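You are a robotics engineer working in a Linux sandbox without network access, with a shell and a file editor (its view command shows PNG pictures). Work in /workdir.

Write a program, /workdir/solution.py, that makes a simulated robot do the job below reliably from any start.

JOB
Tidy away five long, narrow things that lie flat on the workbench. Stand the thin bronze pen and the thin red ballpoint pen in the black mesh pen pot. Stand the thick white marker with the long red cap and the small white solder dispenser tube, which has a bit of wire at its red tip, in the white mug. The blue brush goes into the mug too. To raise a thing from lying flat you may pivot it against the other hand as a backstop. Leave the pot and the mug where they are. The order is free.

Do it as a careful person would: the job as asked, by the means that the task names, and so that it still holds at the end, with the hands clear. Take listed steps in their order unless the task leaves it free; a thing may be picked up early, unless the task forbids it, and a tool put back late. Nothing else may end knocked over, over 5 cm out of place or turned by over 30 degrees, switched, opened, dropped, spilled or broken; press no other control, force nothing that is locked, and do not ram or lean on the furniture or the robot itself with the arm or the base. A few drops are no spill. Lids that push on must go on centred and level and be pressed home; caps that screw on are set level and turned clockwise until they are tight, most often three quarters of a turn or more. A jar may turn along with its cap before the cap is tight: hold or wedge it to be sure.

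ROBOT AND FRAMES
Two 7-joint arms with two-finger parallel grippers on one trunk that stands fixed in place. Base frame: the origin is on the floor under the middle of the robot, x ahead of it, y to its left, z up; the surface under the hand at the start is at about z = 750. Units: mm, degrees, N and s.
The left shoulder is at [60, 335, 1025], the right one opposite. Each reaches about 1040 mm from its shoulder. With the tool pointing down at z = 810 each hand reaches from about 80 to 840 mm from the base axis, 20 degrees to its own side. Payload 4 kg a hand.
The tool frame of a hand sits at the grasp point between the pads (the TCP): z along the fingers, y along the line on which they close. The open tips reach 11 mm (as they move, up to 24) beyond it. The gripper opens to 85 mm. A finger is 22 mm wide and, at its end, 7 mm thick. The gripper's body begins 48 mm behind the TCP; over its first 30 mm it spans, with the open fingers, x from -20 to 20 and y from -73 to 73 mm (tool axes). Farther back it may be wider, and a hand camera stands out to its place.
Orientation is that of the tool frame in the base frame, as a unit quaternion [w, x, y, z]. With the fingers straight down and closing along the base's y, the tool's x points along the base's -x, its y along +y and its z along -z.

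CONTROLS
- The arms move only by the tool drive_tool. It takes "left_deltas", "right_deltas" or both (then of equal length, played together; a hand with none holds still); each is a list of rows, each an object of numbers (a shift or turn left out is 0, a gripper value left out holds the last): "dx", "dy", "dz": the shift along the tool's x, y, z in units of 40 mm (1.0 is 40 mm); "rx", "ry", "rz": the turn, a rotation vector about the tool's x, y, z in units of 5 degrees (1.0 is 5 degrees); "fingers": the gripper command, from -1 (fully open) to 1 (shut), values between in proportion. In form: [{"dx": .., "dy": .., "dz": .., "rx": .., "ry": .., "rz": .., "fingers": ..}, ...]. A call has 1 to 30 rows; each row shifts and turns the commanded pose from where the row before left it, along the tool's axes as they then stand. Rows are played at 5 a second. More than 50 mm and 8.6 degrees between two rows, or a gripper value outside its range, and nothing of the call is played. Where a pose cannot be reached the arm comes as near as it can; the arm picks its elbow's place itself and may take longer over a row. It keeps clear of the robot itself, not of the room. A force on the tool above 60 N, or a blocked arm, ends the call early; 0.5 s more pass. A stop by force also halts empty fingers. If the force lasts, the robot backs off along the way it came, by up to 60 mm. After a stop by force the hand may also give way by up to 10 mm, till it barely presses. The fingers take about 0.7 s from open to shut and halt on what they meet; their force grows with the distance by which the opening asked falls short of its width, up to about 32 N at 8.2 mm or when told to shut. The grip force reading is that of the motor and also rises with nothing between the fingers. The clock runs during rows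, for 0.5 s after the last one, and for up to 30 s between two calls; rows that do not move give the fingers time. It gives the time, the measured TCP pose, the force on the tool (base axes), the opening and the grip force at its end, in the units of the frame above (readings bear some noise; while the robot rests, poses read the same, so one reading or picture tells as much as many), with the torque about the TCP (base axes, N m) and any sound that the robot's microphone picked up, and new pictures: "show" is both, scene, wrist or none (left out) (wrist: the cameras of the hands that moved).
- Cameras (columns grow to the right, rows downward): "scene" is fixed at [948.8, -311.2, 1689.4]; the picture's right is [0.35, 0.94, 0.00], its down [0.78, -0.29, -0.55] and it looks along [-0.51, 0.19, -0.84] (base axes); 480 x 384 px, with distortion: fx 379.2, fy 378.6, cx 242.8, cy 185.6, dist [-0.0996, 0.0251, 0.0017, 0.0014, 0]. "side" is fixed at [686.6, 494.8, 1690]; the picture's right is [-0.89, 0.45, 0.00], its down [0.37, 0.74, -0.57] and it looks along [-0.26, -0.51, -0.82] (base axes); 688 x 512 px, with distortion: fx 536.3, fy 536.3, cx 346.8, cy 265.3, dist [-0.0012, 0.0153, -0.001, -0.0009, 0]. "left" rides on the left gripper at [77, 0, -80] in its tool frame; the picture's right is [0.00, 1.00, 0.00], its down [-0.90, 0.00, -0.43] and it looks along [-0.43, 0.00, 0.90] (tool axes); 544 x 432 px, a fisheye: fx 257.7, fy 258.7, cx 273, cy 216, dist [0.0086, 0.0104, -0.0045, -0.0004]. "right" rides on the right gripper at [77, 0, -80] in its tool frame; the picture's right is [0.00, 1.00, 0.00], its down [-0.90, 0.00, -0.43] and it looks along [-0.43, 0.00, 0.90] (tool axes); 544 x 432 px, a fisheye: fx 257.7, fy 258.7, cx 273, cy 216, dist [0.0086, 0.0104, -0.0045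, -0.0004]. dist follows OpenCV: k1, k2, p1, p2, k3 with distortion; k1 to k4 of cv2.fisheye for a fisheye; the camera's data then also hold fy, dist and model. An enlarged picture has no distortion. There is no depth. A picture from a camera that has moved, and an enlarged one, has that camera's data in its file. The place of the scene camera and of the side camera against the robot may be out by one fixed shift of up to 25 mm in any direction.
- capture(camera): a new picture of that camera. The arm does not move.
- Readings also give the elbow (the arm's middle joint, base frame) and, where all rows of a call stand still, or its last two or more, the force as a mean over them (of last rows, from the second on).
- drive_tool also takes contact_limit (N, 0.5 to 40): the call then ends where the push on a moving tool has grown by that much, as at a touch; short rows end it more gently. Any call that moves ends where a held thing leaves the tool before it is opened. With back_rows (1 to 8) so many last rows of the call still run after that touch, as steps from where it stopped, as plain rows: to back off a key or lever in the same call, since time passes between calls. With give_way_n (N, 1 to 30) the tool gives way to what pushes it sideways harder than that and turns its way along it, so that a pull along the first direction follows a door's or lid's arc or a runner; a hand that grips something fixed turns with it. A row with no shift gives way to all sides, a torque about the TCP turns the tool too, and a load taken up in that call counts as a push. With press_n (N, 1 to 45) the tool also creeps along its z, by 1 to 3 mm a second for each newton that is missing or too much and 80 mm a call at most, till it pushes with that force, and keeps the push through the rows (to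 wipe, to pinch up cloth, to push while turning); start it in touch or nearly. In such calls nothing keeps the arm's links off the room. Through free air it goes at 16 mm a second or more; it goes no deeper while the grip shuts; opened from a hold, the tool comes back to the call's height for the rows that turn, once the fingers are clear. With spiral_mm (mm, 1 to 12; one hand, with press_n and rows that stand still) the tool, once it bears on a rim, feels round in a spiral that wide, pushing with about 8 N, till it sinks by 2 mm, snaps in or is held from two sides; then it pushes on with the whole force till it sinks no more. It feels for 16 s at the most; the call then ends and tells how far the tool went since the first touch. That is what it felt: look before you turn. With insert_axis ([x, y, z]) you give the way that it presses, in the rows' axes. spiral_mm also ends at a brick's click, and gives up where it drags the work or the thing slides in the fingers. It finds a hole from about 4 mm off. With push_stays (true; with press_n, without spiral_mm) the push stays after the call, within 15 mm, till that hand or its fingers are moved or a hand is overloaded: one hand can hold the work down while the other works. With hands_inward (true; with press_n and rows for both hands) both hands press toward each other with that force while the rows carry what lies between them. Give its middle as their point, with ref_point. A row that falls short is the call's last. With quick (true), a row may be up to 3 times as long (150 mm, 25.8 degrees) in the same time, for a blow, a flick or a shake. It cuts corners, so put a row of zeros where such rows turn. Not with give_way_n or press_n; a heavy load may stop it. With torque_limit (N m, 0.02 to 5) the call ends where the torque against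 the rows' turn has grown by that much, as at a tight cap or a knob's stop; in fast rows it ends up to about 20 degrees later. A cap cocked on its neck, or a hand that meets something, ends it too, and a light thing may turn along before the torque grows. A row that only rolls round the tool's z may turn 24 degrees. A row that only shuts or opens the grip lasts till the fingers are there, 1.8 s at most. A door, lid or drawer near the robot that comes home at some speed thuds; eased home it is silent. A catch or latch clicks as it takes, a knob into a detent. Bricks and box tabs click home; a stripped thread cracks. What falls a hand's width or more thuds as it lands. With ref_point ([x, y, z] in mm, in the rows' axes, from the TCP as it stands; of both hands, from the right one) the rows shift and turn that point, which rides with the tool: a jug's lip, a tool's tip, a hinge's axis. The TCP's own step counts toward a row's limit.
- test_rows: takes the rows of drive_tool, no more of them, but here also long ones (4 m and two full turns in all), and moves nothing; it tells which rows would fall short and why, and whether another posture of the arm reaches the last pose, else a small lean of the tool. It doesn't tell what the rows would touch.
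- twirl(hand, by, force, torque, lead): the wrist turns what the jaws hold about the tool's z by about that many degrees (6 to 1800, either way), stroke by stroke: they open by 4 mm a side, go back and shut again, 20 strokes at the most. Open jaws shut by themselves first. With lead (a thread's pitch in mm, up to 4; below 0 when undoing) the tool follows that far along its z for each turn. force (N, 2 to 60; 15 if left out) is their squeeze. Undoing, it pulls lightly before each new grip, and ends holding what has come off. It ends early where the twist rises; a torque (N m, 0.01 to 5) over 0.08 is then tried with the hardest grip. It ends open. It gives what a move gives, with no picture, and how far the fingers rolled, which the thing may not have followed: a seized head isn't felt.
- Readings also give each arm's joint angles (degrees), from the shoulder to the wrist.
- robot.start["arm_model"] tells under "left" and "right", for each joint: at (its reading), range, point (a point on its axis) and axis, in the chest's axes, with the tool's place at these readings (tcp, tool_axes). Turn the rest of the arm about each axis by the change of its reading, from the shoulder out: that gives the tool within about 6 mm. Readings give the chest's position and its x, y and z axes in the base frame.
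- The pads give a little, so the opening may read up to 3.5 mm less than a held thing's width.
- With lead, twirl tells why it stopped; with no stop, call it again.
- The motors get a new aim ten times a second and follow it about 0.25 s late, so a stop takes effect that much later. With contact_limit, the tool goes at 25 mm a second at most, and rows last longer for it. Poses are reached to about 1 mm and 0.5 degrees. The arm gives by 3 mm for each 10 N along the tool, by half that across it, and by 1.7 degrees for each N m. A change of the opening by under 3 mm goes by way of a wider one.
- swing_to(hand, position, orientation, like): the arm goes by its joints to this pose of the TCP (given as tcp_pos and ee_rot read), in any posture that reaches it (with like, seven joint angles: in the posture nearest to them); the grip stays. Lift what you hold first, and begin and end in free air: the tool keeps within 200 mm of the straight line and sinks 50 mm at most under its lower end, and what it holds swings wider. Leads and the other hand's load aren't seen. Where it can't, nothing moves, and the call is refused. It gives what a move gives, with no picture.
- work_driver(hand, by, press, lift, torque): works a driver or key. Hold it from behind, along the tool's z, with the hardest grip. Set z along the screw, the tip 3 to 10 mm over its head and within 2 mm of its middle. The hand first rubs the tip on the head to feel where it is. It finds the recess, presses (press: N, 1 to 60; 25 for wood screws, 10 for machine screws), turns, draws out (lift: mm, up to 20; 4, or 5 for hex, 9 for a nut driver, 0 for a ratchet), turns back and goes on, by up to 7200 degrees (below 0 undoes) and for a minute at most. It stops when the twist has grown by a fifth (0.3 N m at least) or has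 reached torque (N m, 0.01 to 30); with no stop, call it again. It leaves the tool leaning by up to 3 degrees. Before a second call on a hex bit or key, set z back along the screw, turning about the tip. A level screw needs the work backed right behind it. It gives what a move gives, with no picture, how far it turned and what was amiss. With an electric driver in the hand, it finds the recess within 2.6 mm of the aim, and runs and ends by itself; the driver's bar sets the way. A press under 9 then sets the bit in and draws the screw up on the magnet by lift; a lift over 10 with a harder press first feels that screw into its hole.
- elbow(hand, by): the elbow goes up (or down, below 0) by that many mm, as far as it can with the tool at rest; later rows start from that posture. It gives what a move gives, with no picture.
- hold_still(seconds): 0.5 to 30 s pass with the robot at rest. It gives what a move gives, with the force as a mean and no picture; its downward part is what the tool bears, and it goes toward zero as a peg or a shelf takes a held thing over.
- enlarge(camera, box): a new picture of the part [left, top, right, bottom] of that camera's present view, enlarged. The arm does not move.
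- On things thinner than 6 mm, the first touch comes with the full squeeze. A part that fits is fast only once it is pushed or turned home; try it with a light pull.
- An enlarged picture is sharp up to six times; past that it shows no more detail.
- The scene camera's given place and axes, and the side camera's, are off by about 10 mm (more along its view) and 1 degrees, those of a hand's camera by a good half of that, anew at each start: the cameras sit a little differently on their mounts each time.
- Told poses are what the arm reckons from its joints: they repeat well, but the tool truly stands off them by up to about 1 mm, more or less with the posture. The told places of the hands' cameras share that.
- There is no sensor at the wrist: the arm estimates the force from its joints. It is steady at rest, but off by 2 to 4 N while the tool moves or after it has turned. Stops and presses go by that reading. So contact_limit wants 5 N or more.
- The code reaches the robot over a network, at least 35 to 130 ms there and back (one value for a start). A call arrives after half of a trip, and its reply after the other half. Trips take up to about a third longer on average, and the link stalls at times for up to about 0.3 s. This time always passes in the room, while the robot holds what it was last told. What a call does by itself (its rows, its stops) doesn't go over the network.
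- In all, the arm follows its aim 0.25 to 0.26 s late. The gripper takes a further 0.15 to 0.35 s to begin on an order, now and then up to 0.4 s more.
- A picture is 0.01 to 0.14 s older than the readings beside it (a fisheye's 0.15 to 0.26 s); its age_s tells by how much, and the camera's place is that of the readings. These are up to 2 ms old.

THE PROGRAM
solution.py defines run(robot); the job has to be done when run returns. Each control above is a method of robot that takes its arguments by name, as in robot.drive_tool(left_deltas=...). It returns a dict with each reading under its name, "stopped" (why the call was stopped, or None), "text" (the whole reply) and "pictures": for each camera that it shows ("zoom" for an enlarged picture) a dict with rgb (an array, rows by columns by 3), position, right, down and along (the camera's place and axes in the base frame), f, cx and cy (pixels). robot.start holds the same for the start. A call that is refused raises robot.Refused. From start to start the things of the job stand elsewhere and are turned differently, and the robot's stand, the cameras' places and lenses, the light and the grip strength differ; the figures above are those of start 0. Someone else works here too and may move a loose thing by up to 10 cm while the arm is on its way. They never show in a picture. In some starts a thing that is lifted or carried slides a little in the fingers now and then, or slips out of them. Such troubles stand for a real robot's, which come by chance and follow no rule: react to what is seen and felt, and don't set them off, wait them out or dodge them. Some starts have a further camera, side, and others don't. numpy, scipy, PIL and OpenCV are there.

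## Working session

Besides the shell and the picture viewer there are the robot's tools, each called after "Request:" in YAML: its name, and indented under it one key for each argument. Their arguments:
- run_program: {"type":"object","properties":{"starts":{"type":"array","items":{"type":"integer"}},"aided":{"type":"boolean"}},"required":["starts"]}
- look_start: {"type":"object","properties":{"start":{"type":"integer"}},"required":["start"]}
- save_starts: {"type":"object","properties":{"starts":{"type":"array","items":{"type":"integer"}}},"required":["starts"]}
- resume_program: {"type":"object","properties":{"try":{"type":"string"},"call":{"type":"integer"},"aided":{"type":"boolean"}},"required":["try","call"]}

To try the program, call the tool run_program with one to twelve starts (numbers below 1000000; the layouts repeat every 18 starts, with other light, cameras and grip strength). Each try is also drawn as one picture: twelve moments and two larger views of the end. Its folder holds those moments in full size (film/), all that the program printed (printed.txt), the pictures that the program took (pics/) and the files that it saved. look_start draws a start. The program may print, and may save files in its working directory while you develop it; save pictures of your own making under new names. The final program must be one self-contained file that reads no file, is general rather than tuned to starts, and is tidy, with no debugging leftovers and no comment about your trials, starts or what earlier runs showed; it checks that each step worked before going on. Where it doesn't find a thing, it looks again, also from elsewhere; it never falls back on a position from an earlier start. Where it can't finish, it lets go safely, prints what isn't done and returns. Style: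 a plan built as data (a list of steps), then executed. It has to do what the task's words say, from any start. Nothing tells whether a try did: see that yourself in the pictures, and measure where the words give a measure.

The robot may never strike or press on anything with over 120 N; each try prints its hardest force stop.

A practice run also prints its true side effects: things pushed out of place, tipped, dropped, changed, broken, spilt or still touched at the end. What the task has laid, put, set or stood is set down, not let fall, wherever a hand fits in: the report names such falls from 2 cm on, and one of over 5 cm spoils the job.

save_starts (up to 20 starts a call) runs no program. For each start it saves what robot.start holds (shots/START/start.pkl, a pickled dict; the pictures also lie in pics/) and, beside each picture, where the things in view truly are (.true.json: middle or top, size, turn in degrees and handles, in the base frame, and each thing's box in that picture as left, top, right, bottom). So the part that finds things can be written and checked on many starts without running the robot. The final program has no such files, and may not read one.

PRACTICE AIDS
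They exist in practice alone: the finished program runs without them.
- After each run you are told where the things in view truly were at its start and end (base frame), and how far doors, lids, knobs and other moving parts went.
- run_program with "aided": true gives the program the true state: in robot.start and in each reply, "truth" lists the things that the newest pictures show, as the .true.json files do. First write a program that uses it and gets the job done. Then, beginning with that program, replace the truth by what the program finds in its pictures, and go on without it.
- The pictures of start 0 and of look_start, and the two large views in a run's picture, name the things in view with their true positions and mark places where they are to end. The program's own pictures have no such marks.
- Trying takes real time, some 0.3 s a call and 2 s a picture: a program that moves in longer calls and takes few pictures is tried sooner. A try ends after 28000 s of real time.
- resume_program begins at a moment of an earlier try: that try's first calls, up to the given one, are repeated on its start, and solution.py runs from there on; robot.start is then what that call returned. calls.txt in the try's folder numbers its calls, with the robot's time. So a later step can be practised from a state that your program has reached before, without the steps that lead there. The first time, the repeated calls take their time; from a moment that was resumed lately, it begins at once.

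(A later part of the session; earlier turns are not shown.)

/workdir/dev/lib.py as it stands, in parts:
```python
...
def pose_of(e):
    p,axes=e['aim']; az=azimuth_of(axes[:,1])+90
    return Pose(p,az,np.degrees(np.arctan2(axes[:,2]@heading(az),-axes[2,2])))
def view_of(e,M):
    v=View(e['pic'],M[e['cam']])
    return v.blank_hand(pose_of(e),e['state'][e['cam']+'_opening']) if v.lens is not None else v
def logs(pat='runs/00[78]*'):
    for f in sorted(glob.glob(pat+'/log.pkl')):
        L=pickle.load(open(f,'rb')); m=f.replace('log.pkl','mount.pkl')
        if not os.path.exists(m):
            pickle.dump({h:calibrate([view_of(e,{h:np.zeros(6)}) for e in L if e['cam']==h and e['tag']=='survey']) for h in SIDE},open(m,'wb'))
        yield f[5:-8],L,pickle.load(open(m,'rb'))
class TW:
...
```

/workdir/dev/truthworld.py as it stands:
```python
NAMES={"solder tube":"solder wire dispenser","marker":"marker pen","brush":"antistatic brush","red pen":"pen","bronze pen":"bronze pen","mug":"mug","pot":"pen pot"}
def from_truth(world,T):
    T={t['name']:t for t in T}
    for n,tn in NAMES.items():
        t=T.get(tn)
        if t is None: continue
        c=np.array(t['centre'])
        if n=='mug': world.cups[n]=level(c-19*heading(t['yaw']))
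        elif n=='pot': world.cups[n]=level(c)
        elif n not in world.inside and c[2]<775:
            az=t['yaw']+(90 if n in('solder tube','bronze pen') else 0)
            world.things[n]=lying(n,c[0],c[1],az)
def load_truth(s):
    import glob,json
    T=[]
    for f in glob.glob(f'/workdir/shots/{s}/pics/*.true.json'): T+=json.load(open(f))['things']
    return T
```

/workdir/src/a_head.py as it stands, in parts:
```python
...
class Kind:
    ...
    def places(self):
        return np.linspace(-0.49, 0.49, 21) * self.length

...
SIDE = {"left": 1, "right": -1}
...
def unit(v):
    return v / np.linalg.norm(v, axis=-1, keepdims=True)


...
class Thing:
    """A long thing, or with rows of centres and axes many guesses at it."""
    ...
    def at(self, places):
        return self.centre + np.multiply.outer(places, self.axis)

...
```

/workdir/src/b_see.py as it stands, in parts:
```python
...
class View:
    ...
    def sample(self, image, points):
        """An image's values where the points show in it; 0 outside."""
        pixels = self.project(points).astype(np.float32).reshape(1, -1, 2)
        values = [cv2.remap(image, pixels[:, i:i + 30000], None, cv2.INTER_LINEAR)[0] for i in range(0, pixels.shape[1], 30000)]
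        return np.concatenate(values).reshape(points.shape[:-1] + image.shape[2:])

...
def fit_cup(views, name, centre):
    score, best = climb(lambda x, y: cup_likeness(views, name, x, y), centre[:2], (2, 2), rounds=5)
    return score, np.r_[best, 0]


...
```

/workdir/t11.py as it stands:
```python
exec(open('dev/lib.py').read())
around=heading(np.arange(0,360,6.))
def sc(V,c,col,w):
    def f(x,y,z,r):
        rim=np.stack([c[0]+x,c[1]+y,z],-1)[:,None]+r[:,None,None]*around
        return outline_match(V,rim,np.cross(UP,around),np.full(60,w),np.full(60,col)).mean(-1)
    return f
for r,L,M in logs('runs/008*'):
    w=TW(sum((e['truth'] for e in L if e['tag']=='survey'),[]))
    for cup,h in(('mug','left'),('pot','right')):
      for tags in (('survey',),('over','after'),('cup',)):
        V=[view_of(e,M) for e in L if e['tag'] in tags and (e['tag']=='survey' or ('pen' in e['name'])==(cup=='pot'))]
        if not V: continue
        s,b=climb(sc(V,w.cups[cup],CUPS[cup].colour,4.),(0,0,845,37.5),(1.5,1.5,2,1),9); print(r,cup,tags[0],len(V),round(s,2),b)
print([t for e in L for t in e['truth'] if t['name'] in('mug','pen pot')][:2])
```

```bash
cd /workdir; export OMP_NUM_THREADS=1; cat > t15.py <<'E'
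exec(open('dev/lib.py').read())
def slipped(th,grip,along,turn):
    across=np.cross([0,1,0],th.axis); t=np.radians(turn)[...,None]
    axis=np.cos(t)*th.axis+np.sin(t)*across
    return Thing(th.name,th.at(grip)+axis*(along-grip)[...,None],axis)
def profile(view,tool,g):
    k=g.kind; places=np.arange(-k.length/2-6,k.length/2+7,1.0); rad=np.interp(places,k.places,k.radii)
    eye=(view.position-tool[0])@tool[1]
    pts=g.centre[...,None,:]+places[:,None]*g.axis[...,None,:]
    face=np.cross([0,1,0],g.axis); face=face*np.sign(face[...,:1]+1e-9)
    pts=pts+face[...,None,:]*rad[:,None]*.7
    f=np.mean([view.sample(view.tones,tool[0]+(pts+s*rad[:,None]*[0,1,0])@tool[1].T) for s in(-.5,-.25,0,.25,.5)],0)*[1,1.6,1.6]
    e=np.linalg.norm(f[...,2:,:]-f[...,:-2,:],axis=-1); e=e**2/(e**2+.2**2)
    return unit(e-e.mean(-1,keepdims=True))
G=np.array(list(product(np.arange(-24,24.1,1),np.arange(-30,30.1,.75))))
rng=np.random.default_rng(0)
for r,L,M in logs('runs/00[78]*'):
    for e in L:
        if e['tag'] in('lifted','over'):
            v=view_of(e,M); c,a,top=e['hold']; th=Thing(e['name'],c,a); st=e['state']; cam=e['cam']; grip=-(c-np.array([-4,0,18]))@a
            tool=np.array(st[cam+'_tcp_pos']),Rotation.from_quat(np.roll(st[cam+'_ee_rot'],-1)).as_matrix()
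            if e['tag']=='lifted': ref=profile(v,tool,th); continue
            S=profile(v,tool,slipped(th,grip,*G.T))@ref; s0=S[np.abs(G).sum(1).argmin()]; far=(abs(G[:,0])>5)|(abs(G[:,1])>5)
            print(r[4:],e['name'][:6],top,f'zero {s0:.2f} best {S.max():.2f}',G[S.argmax()],f'far {S[far].max():.2f}',G[far][S[far].argmax()])
E
time python t15.py
```

```text
start0 solder 1 zero 0.51 best 0.64 [2.   2.25] far 0.57 [2.   5.25]
start0 red pe 1 zero 0.40 best 0.72 [ 2.   -0.75] far 0.53 [5.   8.25]
start0 bronze -1 zero 0.36 best 0.81 [-1.   -2.25] far 0.52 [ 2.   -5.25]
start1 solder 1 zero 0.42 best 0.71 [2. 0.] far 0.59 [2.   5.25]
start1 marker 1 zero 0.59 best 0.91 [ 2.  -1.5] far 0.74 [ 2. -6.]
start1 brush 1 zero 0.72 best 0.82 [-1.  -1.5] far 0.77 [-8.   -5.25]
start1 red pe -1 zero 0.37 best 0.72 [-2.  -1.5] far 0.60 [-1.   -8.25]
start1 bronze -1 zero 0.45 best 0.69 [-1.   -2.25] far 0.67 [ 6.   -6.75]
start2 solder 1 zero 0.25 best 0.74 [ 3.  -1.5] far 0.62 [ 3.   -5.25]
start2 brush -1 zero 0.52 best 0.77 [ -6.   -20.25] far 0.77 [ -6.   -20.25]
start2 red pe 1 zero 0.34 best 0.78 [ 2.   -2.25] far 0.62 [ 1.   -5.25]
start2 bronze -1 zero 0.43 best 0.81 [-2.  -1.5] far 0.60 [-3.   -8.25]
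start3 marker 1 zero 0.56 best 0.90 [ 1.  -1.5] far 0.73 [ 2.   -5.25]
start3 brush 1 zero 0.66 best 0.89 [-3.  -1.5] far 0.68 [-6. -3.]
start3 red pe -1 zero 0.26 best 0.66 [-1.   -2.25] far 0.55 [-1.   -5.25]
start3 bronze -1 zero 0.55 best 0.88 [-1.  -1.5] far 0.69 [ 4.   -5.25]
start5 solder 1 zero 0.74 best 0.80 [0.  1.5] far 0.63 [1.   5.25]
start5 marker 1 zero 0.54 best 0.85 [ 2.   -0.75] far 0.68 [ 2. 12.]
start5 brush 1 zero 0.55 best 0.75 [ 0.   -2.25] far 0.70 [-24.   -11.25]
start5 red pe 1 zero 0.57 best 0.84 [ 1.   -0.75] far 0.65 [ 0.   -5.25]
start5 bronze -1 zero 0.55 best 0.78 [ 0.   -2.25] far 0.64 [ 5.   -5.25]
start7 marker -1 zero 0.36 best 0.95 [-3.  -1.5] far 0.69 [-10.   -27.75]
start7 red pe -1 zero 0.14 best 0.80 [-3.  -1.5] far 0.55 [-2.   -5.25]
start7 bronze -1 zero 0.47 best 0.75 [-1.   -9.75] far 0.75 [-1.   -9.75]
start9 solder 1 zero 0.61 best 0.79 [ 1.   -2.25] far 0.70 [2.   5.25]
start9 marker 1 zero 0.61 best 0.93 [ 1.   -2.25] far 0.72 [ 1.   -5.25]
start9 brush -1 zero 0.83 best 0.88 [ 1.   -0.75] far 0.81 [ 1.   -5.25]
start9 red pe 1 zero 0.45 best 0.85 [2. 0.] far 0.55 [-1.   -5.25]
start9 bronze -1 zero 0.30 best 0.71 [-1. -3.] far 0.66 [ 5.   -8.25]
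real	0m26.569s
user	0m20.595s
sys	0m5.949s
```

```bash
cd /workdir; export OMP_NUM_THREADS=1; cat > t16.py <<'E'
exec(open('dev/lib.py').read())
for r,L,M in logs('runs/008_start[2]'):
    for e in L:
        st=e['state']; cam=e['cam']; p,R=np.array(st[cam+'_tcp_pos']),Rotation.from_quat(np.roll(st[cam+'_ee_rot'],-1)).as_matrix(); pic=e['pic']
        if cam=='left': print(e['tag'],round(pose_of(e).tilt),(pic['position']-p)@R,np.array(pic['along'])@R*100,np.array(pic['right'])@R*100,'aim',(e['aim'][0]-p)@R,Rotation.from_matrix(R.T@e['aim'][1]).as_rotvec(degrees=True),pic.get('age_s'))
print(pic.keys(),st[cam+'_ee_rot'])
E
python t16.py
```

```text
start 0 [ 76.4   -1.02 -81.3 ] [-43.07   0.12  90.25] [  0.24 100.    -0.01] aim [0. 0. 0.] [0. 0. 0.] 0.211
survey 10 [ 78.25  -0.65 -81.59] [-43.     0.04  90.29] [  0.05 100.    -0.04] aim [-0.18  0.3  -0.13] [-0.15 -0.06 -0.09] 0.221
survey 12 [ 78.25   0.74 -81.55] [-42.96   0.02  90.31] [  0.08 100.01   0.02] aim [-0.05 -0.09  0.09] [ 0.02  0.23 -0.02] 0.214
survey 15 [ 77.97   0.73 -81.55] [-42.96   0.13  90.31] [  0.18 100.    -0.05] aim [0.09 0.1  0.44] [ 0.24  0.05 -0.08] 0.232
hover 0 [ 76.1   -0.65 -81.3 ] [-42.99   0.02  90.29] [  0.07 100.     0.01] aim [-0.1  0.6  0.3] [0.   0.   0.11] 0.214
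low 0 [ 76.2   -0.85 -81.7 ] [-42.99   0.01  90.29] [  0.07 100.     0.01] aim [-0.2  0.2  0.2] [0.   0.   0.11] 0.225
relay 0 [ 78.3   -0.69 -81.5 ] [-42.9   -0.03  90.33] [  0.1  100.     0.09] aim [0.4 0.3 0.1] [ 0.16  0.   -0.16] 0.215
laid 0 [ 77.8   -0.49 -81.5 ] [-42.91  -0.03  90.33] [  0.06 100.     0.07] aim [0.  0.2 0.2] [ 0.16  0.   -0.16] 0.219
hover 52 [ 78.86  -0.6  -80.2 ] [-42.99   0.01  90.28] [  0.05 100.     0.  ] aim [0.3  0.2  0.08] [-0.04 -0.08 -0.11] 0.209
low 52 [ 78.58  -0.45 -80.54] [-42.86  -0.14  90.35] [ -0.03 100.     0.14] aim [-0.31  0.   -0.21] [ 0.04 -0.01 -0.07] 0.23
lifted 52 [ 78.79  -0.7  -80.01] [-43.14  -0.12  90.21] [  0.11 100.     0.18] aim [ 0.15  0.1  -0.44] [ 0.07 -0.19 -0.15] 0.212
over -24 [ 75.84   0.94 -81.48] [-43.17   0.06  90.21] [  0.12 100.    -0.  ] aim [-0.18  0.08  0.29] [-0.02  0.11  0.16] 0.241
down -24 [ 76.04   0.8  -81.13] [-43.14   0.12  90.22] [  0.19 100.    -0.04] aim [0. 0. 0.] [ 0.06 -0.1  -0.01] 0.217
after -24 [ 75.73   0.87 -80.84] [-43.26   0.11  90.17] [  0.08 100.    -0.08] aim [-0.14  0.46  0.09] [ 0.01 -0.36 -0.32] 0.226
cup 0 [ 76.59   0.76 -81.38] [-43.09   0.08  90.24] [  0.18 100.     0.01] aim [ 0.03  0.62 -0.4 ] [ 0.31 -0.08 -0.25] 0.221
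cup 0 [ 76.31   1.4  -81.68] [-43.11  -0.01  90.23] [  0.04 100.     0.03] aim [-0.5   1.04 -1.1 ] [ 0.31 -0.08 -0.16] 0.236
cup 0 [ 76.66   1.2  -81.58] [-43.13  -0.01  90.22] [  0.01 100.     0.02] aim [-0.58  0.85 -0.2 ] [ 0.31 -0.08 -0.16] 0.213
hover 44 [ 78.74  -0.18 -80.21] [-43.05  -0.02  90.26] [  0.09 100.01   0.06] aim [-0.2  -0.4  -0.32] [ 0.12 -0.16 -0.13] 0.235
low 44 [ 78.79   0.34 -80.44] [-43.06  -0.02  90.26] [  0.07 100.     0.06] aim [-0.22 -0.54 -0.34] [ 0.12 -0.16 -0.13] 0.22
trouble 44 [ 78.98   0.1  -80.39] [-43.05  -0.01  90.27] [  0.06 100.01   0.03] aim [-0.63 -0.43 -0.19] [ 0.12 -0.16 -0.13] 0.212
trouble 44 [ 78.98   0.1  -80.39] [-43.05  -0.02  90.26] [  0.06 100.     0.04] aim [-0.63 -0.43 -0.19] [ 0.12 -0.16 -0.13] 0.226
trouble 44 [ 78.98   0.1  -80.39] [-43.06  -0.02  90.26] [  0.06 100.     0.04] aim [-0.63 -0.43 -0.19] [ 0.12 -0.16 -0.13] 0.233
trouble 44 [ 78.98   0.1  -80.39] [-43.06  -0.02  90.26] [  0.06 100.     0.04] aim [-0.63 -0.43 -0.19] [ 0.12 -0.16 -0.13] 0.237
hover 52 [ 78.81   0.31 -80.11] [-42.92  -0.08  90.32] [  0.1  100.     0.14] aim [ 0.07 -0.3  -0.87] [-0.07 -0.09  0.26] 0.221
low 52 [ 78.84   0.24 -80.23] [-42.93  -0.12  90.32] [  0.07 100.     0.16] aim [-0.01 -0.38  0.  ] [-0.07 -0.09  0.26] 0.215
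lifted 52 [ 79.27   0.09 -80.12] [-42.99  -0.09  90.28] [  0.1  100.     0.14] aim [ 0.61 -0.1  -0.66] [ 0.13  0.02 -0.05] 0.22
over -38 [ 75.87   1.07 -81.02] [-43.12   0.09  90.23] [ 0.02 99.99 -0.09] aim [-0.66 -0.3  -0.19] [0.07 0.02 0.16] 0.237
down -38 [ 75.74   1.12 -81.05] [-43.1    0.13  90.24] [  0.02 100.    -0.14] aim [-0.29 -0.57  0.16] [0.07 0.02 0.16] 0.23
after -38 [ 75.56   0.86 -81.04] [-43.12   0.12  90.22] [  0.03 100.    -0.13] aim [-1.23 -0.5  -0.1 ] [0.07 0.02 0.16] 0.232
cup 0 [ 76.58   1.05 -81.44] [-43.14   0.06  90.21] [  0.05 100.    -0.04] aim [-0.84 -0.28 -0.3 ] [-0.02  0.26  0.  ] 0.224
cup 0 [ 76.63   1.14 -81.54] [-43.13  -0.    90.21] [  0.05 100.     0.03] aim [-0.95 -0.33 -0.4 ] [-0.02  0.26  0.  ] 0.212
cup 0 [ 76.62   0.91 -81.64] [-43.16   0.01  90.2 ] [ 0.06 99.99  0.01] aim [-0.6  -0.18 -0.4 ] [-0.02  0.26  0.  ] 0.233
dict_keys(['position', 'right', 'down', 'along', 'f', 'cx', 'cy', 'age_s', 'rgb']) [0.0, 0.0, 1.0, 0.0]
```

```bash
cd /workdir; export OMP_NUM_THREADS=1; cat > t16.py <<'E'
exec(open('dev/lib.py').read())
for r,L,M in logs('runs/008*'):
  for h in SIDE:
    A=[];B=[]
    for e in L:
        st=e['state']; cam=e['cam']; p,R=np.array(st[cam+'_tcp_pos']),Rotation.from_quat(np.roll(st[cam+'_ee_rot'],-1)).as_matrix(); pic=e['pic']
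        if cam==h: A.append(np.c_[R,np.eye(3)]); B.append(pic['position']-p)
    A=np.vstack(A);B=np.hstack(B); x=np.linalg.lstsq(A,B,rcond=None)[0]; 
    w=TW(sum((e['truth'] for e in L if e['tag']=='survey'),[])); cup='mug' if h=='left' else 'pot'
    V=[view_of(e,M) for e in L if e['cam']==h and e['tag'] in('cup',) and ('pen' in e['name'])==(h=='right')]
    print(r,h,x,'res',np.std(A@x-B).round(2),'cup err',V and (fit_cup(V,cup,w.cups[cup])[1]-w.cups[cup])[:2])
E
python t16.py
```

```text
008_start1 left [ 76.92  -0.05 -80.05  -0.83  -0.41   1.32] res 0.18 cup err [ 0.11 -2.3 ]
008_start1 right [ 76.99  -0.   -79.76   0.16  -0.4    1.61] res 0.15 cup err [ 1.35 -1.52]
008_start2 left [ 77.01   0.03 -80.01   0.63  -0.9    1.57] res 0.16 cup err [-0.59 -3.7 ]
008_start2 right [ 76.94  -0.01 -79.99   0.33   0.32   1.64] res 0.16 cup err [0.18 1.06]
008_start3 left [ 76.85  -0.02 -79.9    0.71  -0.44   1.32] res 0.16 cup err [0.76 0.95]
008_start3 right [ 77.    -0.04 -79.98   0.22   0.34   1.28] res 0.16 cup err [ 1.53 -0.47]
008_start5 left [ 76.93   0.02 -79.92  -0.12   0.84   1.37] res 0.17 cup err [0.94 2.  ]
008_start5 right [ 76.93  -0.02 -80.08  -0.28  -0.04   1.2 ] res 0.18 cup err [ 2.   -1.53]
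008_start7 left [ 76.96   0.06 -79.98  -0.33  -0.78   1.24] res 0.16 cup err [-2.   -2.29]
008_start7 right [ 76.9    0.02 -79.74   0.29  -0.06   1.48] res 0.14 cup err [ 2.   -1.05]
008_start9 left [ 77.78   0.01 -79.52  -0.76   0.27   1.28] res 0.16 cup err [-2.   -0.76]
008_start9 right [ 76.94  -0.09 -79.98   0.02  -0.26   1.41] res 0.18 cup err []
```

```bash
cd /workdir; export OMP_NUM_THREADS=1; python - <<'E'
s=open('dev/lib.py').read()
s=s.replace("L=pickle.load(open(f,'rb')); m=","L=pickle.load(open(f,'rb'))\n        for e in L:\n            if e['cam'] in SIDE: p,R=tool_of(e); e['pic']['position']=p+R@[77,0,-80]\n        m=")
s=s.replace("def view_of","def tool_of(e): st=e['state']; cam=e['cam']; return np.array(st[cam+'_tcp_pos']),Rotation.from_quat(np.roll(st[cam+'_ee_rot'],-1)).as_matrix()\ndef view_of")
open('dev/lib.py','w').write(s)
E
rm runs/*/mount.pkl; timeout 500 python t11.py | grep -v survey | cut -c1-70 | head -24; python t15.py
```

```text
008_start1 mug over 6 0.78 [  0.08  -1.5  846.7   37.91]
008_start1 mug cup 6 0.74 [  0.27  -1.85 846.12  38.12]
008_start1 pot over 4 0.61 [ -0.63   0.58 846.4   38.69]
008_start1 pot cup 6 0.47 [  0.35  -0.88 845.48  38.97]
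008_start2 mug over 4 0.8 [ -0.09  -1.45 848.24  37.65]
008_start2 mug cup 6 0.68 [ -0.65  -2.55 846.61  37.39]
008_start2 pot over 4 0.71 [ -0.03  -0.19 846.53  38.7 ]
008_start2 pot cup 2 0.63 [ -0.27   0.14 850.19  38.11]
008_start3 mug over 4 0.6 [ -0.57   1.69 848.42  37.41]
008_start3 mug cup 6 0.67 [  0.38   1.12 845.88  37.94]
008_start3 pot over 4 0.7 [  0.15  -0.02 844.91  39.02]
008_start3 pot cup 6 0.58 [  0.54   0.49 844.92  38.92]
008_start5 mug over 6 0.67 [  1.08   1.01 848.13  37.53]
008_start5 mug cup 8 0.74 [  1.04   1.15 846.52  37.48]
008_start5 pot over 4 0.72 [ -0.2    0.42 847.09  38.68]
008_start5 pot cup 6 0.5 [  1.01   0.46 844.94  38.35]
008_start7 mug over 2 0.73 [ -2.62  -0.71 847.06  37.86]
008_start7 mug cup 3 0.72 [ -1.77  -1.52 845.76  37.93]
008_start7 pot over 4 0.65 [ -0.57   0.08 846.39  38.72]
008_start7 pot cup 6 0.59 [  0.74  -0.76 845.98  38.76]
008_start9 mug over 6 0.74 [ -0.57   0.44 848.12  37.38]
008_start9 mug cup 4 0.8 [ -0.72  -0.93 845.87  38.31]
008_start9 pot over 4 0.77 [ -0.07   0.49 845.16  39.  ]
[{'name': 'pen pot', 'centre': [712.0, -118.0, 799.0], 'size': [80.0, 
start0 solder 1 zero 0.62 best 0.63 [0.   0.75] far 0.55 [1.   5.25]
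start0 red pe 1 zero 0.67 best 0.72 [ 0.   -0.75] far 0.56 [1.   5.25]
start0 bronze -1 zero 0.79 best 0.79 [0. 0.] far 0.48 [-1.    5.25]
start1 solder 1 zero 0.71 best 0.74 [0.  1.5] far 0.63 [0.   5.25]
start1 marker 1 zero 0.87 best 0.87 [0. 0.] far 0.72 [ 0.   -5.25]
start1 brush 1 zero 0.80 best 0.80 [0. 0.] far 0.74 [6.  4.5]
start1 red pe -1 zero 0.77 best 0.77 [0. 0.] far 0.56 [ 1.   -6.75]
start1 bronze -1 zero 0.68 best 0.73 [ 7. -6.] far 0.73 [ 7. -6.]
start2 solder 1 zero 0.73 best 0.74 [ 0.   -0.75] far 0.60 [ 0.   -5.25]
start2 brush -1 zero 0.82 best 0.84 [ 0.   -3.75] far 0.83 [ 0.   -5.25]
start2 red pe 1 zero 0.79 best 0.82 [ 0.   -0.75] far 0.56 [ 0.   14.25]
start2 bronze -1 zero 0.80 best 0.80 [0. 0.] far 0.62 [ 6.  -4.5]
start3 marker 1 zero 0.84 best 0.88 [ 0.   -0.75] far 0.65 [ 0.   -5.25]
start3 brush 1 zero 0.45 best 0.88 [-5.   -0.75] far 0.81 [-6.   -0.75]
start3 red pe -1 zero 0.70 best 0.70 [0. 0.] far 0.51 [ 1.   -5.25]
start3 bronze -1 zero 0.79 best 0.87 [ 1.  -1.5] far 0.70 [ 6.  -4.5]
start5 solder 1 zero 0.75 best 0.80 [0.   2.25] far 0.64 [0.   5.25]
start5 marker 1 zero 0.93 best 0.93 [0. 0.] far 0.70 [ 0. 12.]
start5 brush 1 zero 0.73 best 0.77 [ 0.   -0.75] far 0.71 [-24.  -10.5]
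start5 red pe 1 zero 0.83 best 0.83 [0. 0.] far 0.57 [ 0.   14.25]
start5 bronze -1 zero 0.72 best 0.75 [ 1.  -1.5] far 0.68 [ 6.  -4.5]
start7 marker -1 zero 0.91 best 0.94 [ 0.   -0.75] far 0.70 [ -7.   -26.25]
start7 red pe -1 zero 0.78 best 0.81 [ 0.   -0.75] far 0.49 [ 1.   -5.25]
start7 bronze -1 zero 0.63 best 0.73 [ 0. -9.] far 0.73 [ 0. -9.]
start9 solder 1 zero 0.80 best 0.81 [ 0.  -1.5] far 0.71 [-1.  28.5]
start9 marker 1 zero 0.78 best 0.93 [ 0.  -1.5] far 0.66 [ 0.   -5.25]
start9 brush -1 zero 0.82 best 0.86 [1. 0.] far 0.80 [ 1.   -5.25]
start9 red pe 1 zero 0.85 best 0.88 [ 0.   -0.75] far 0.58 [0.   9.75]
start9 bronze -1 zero 0.48 best 0.73 [ 0.   -2.25] far 0.66 [ 6.  -7.5]
```

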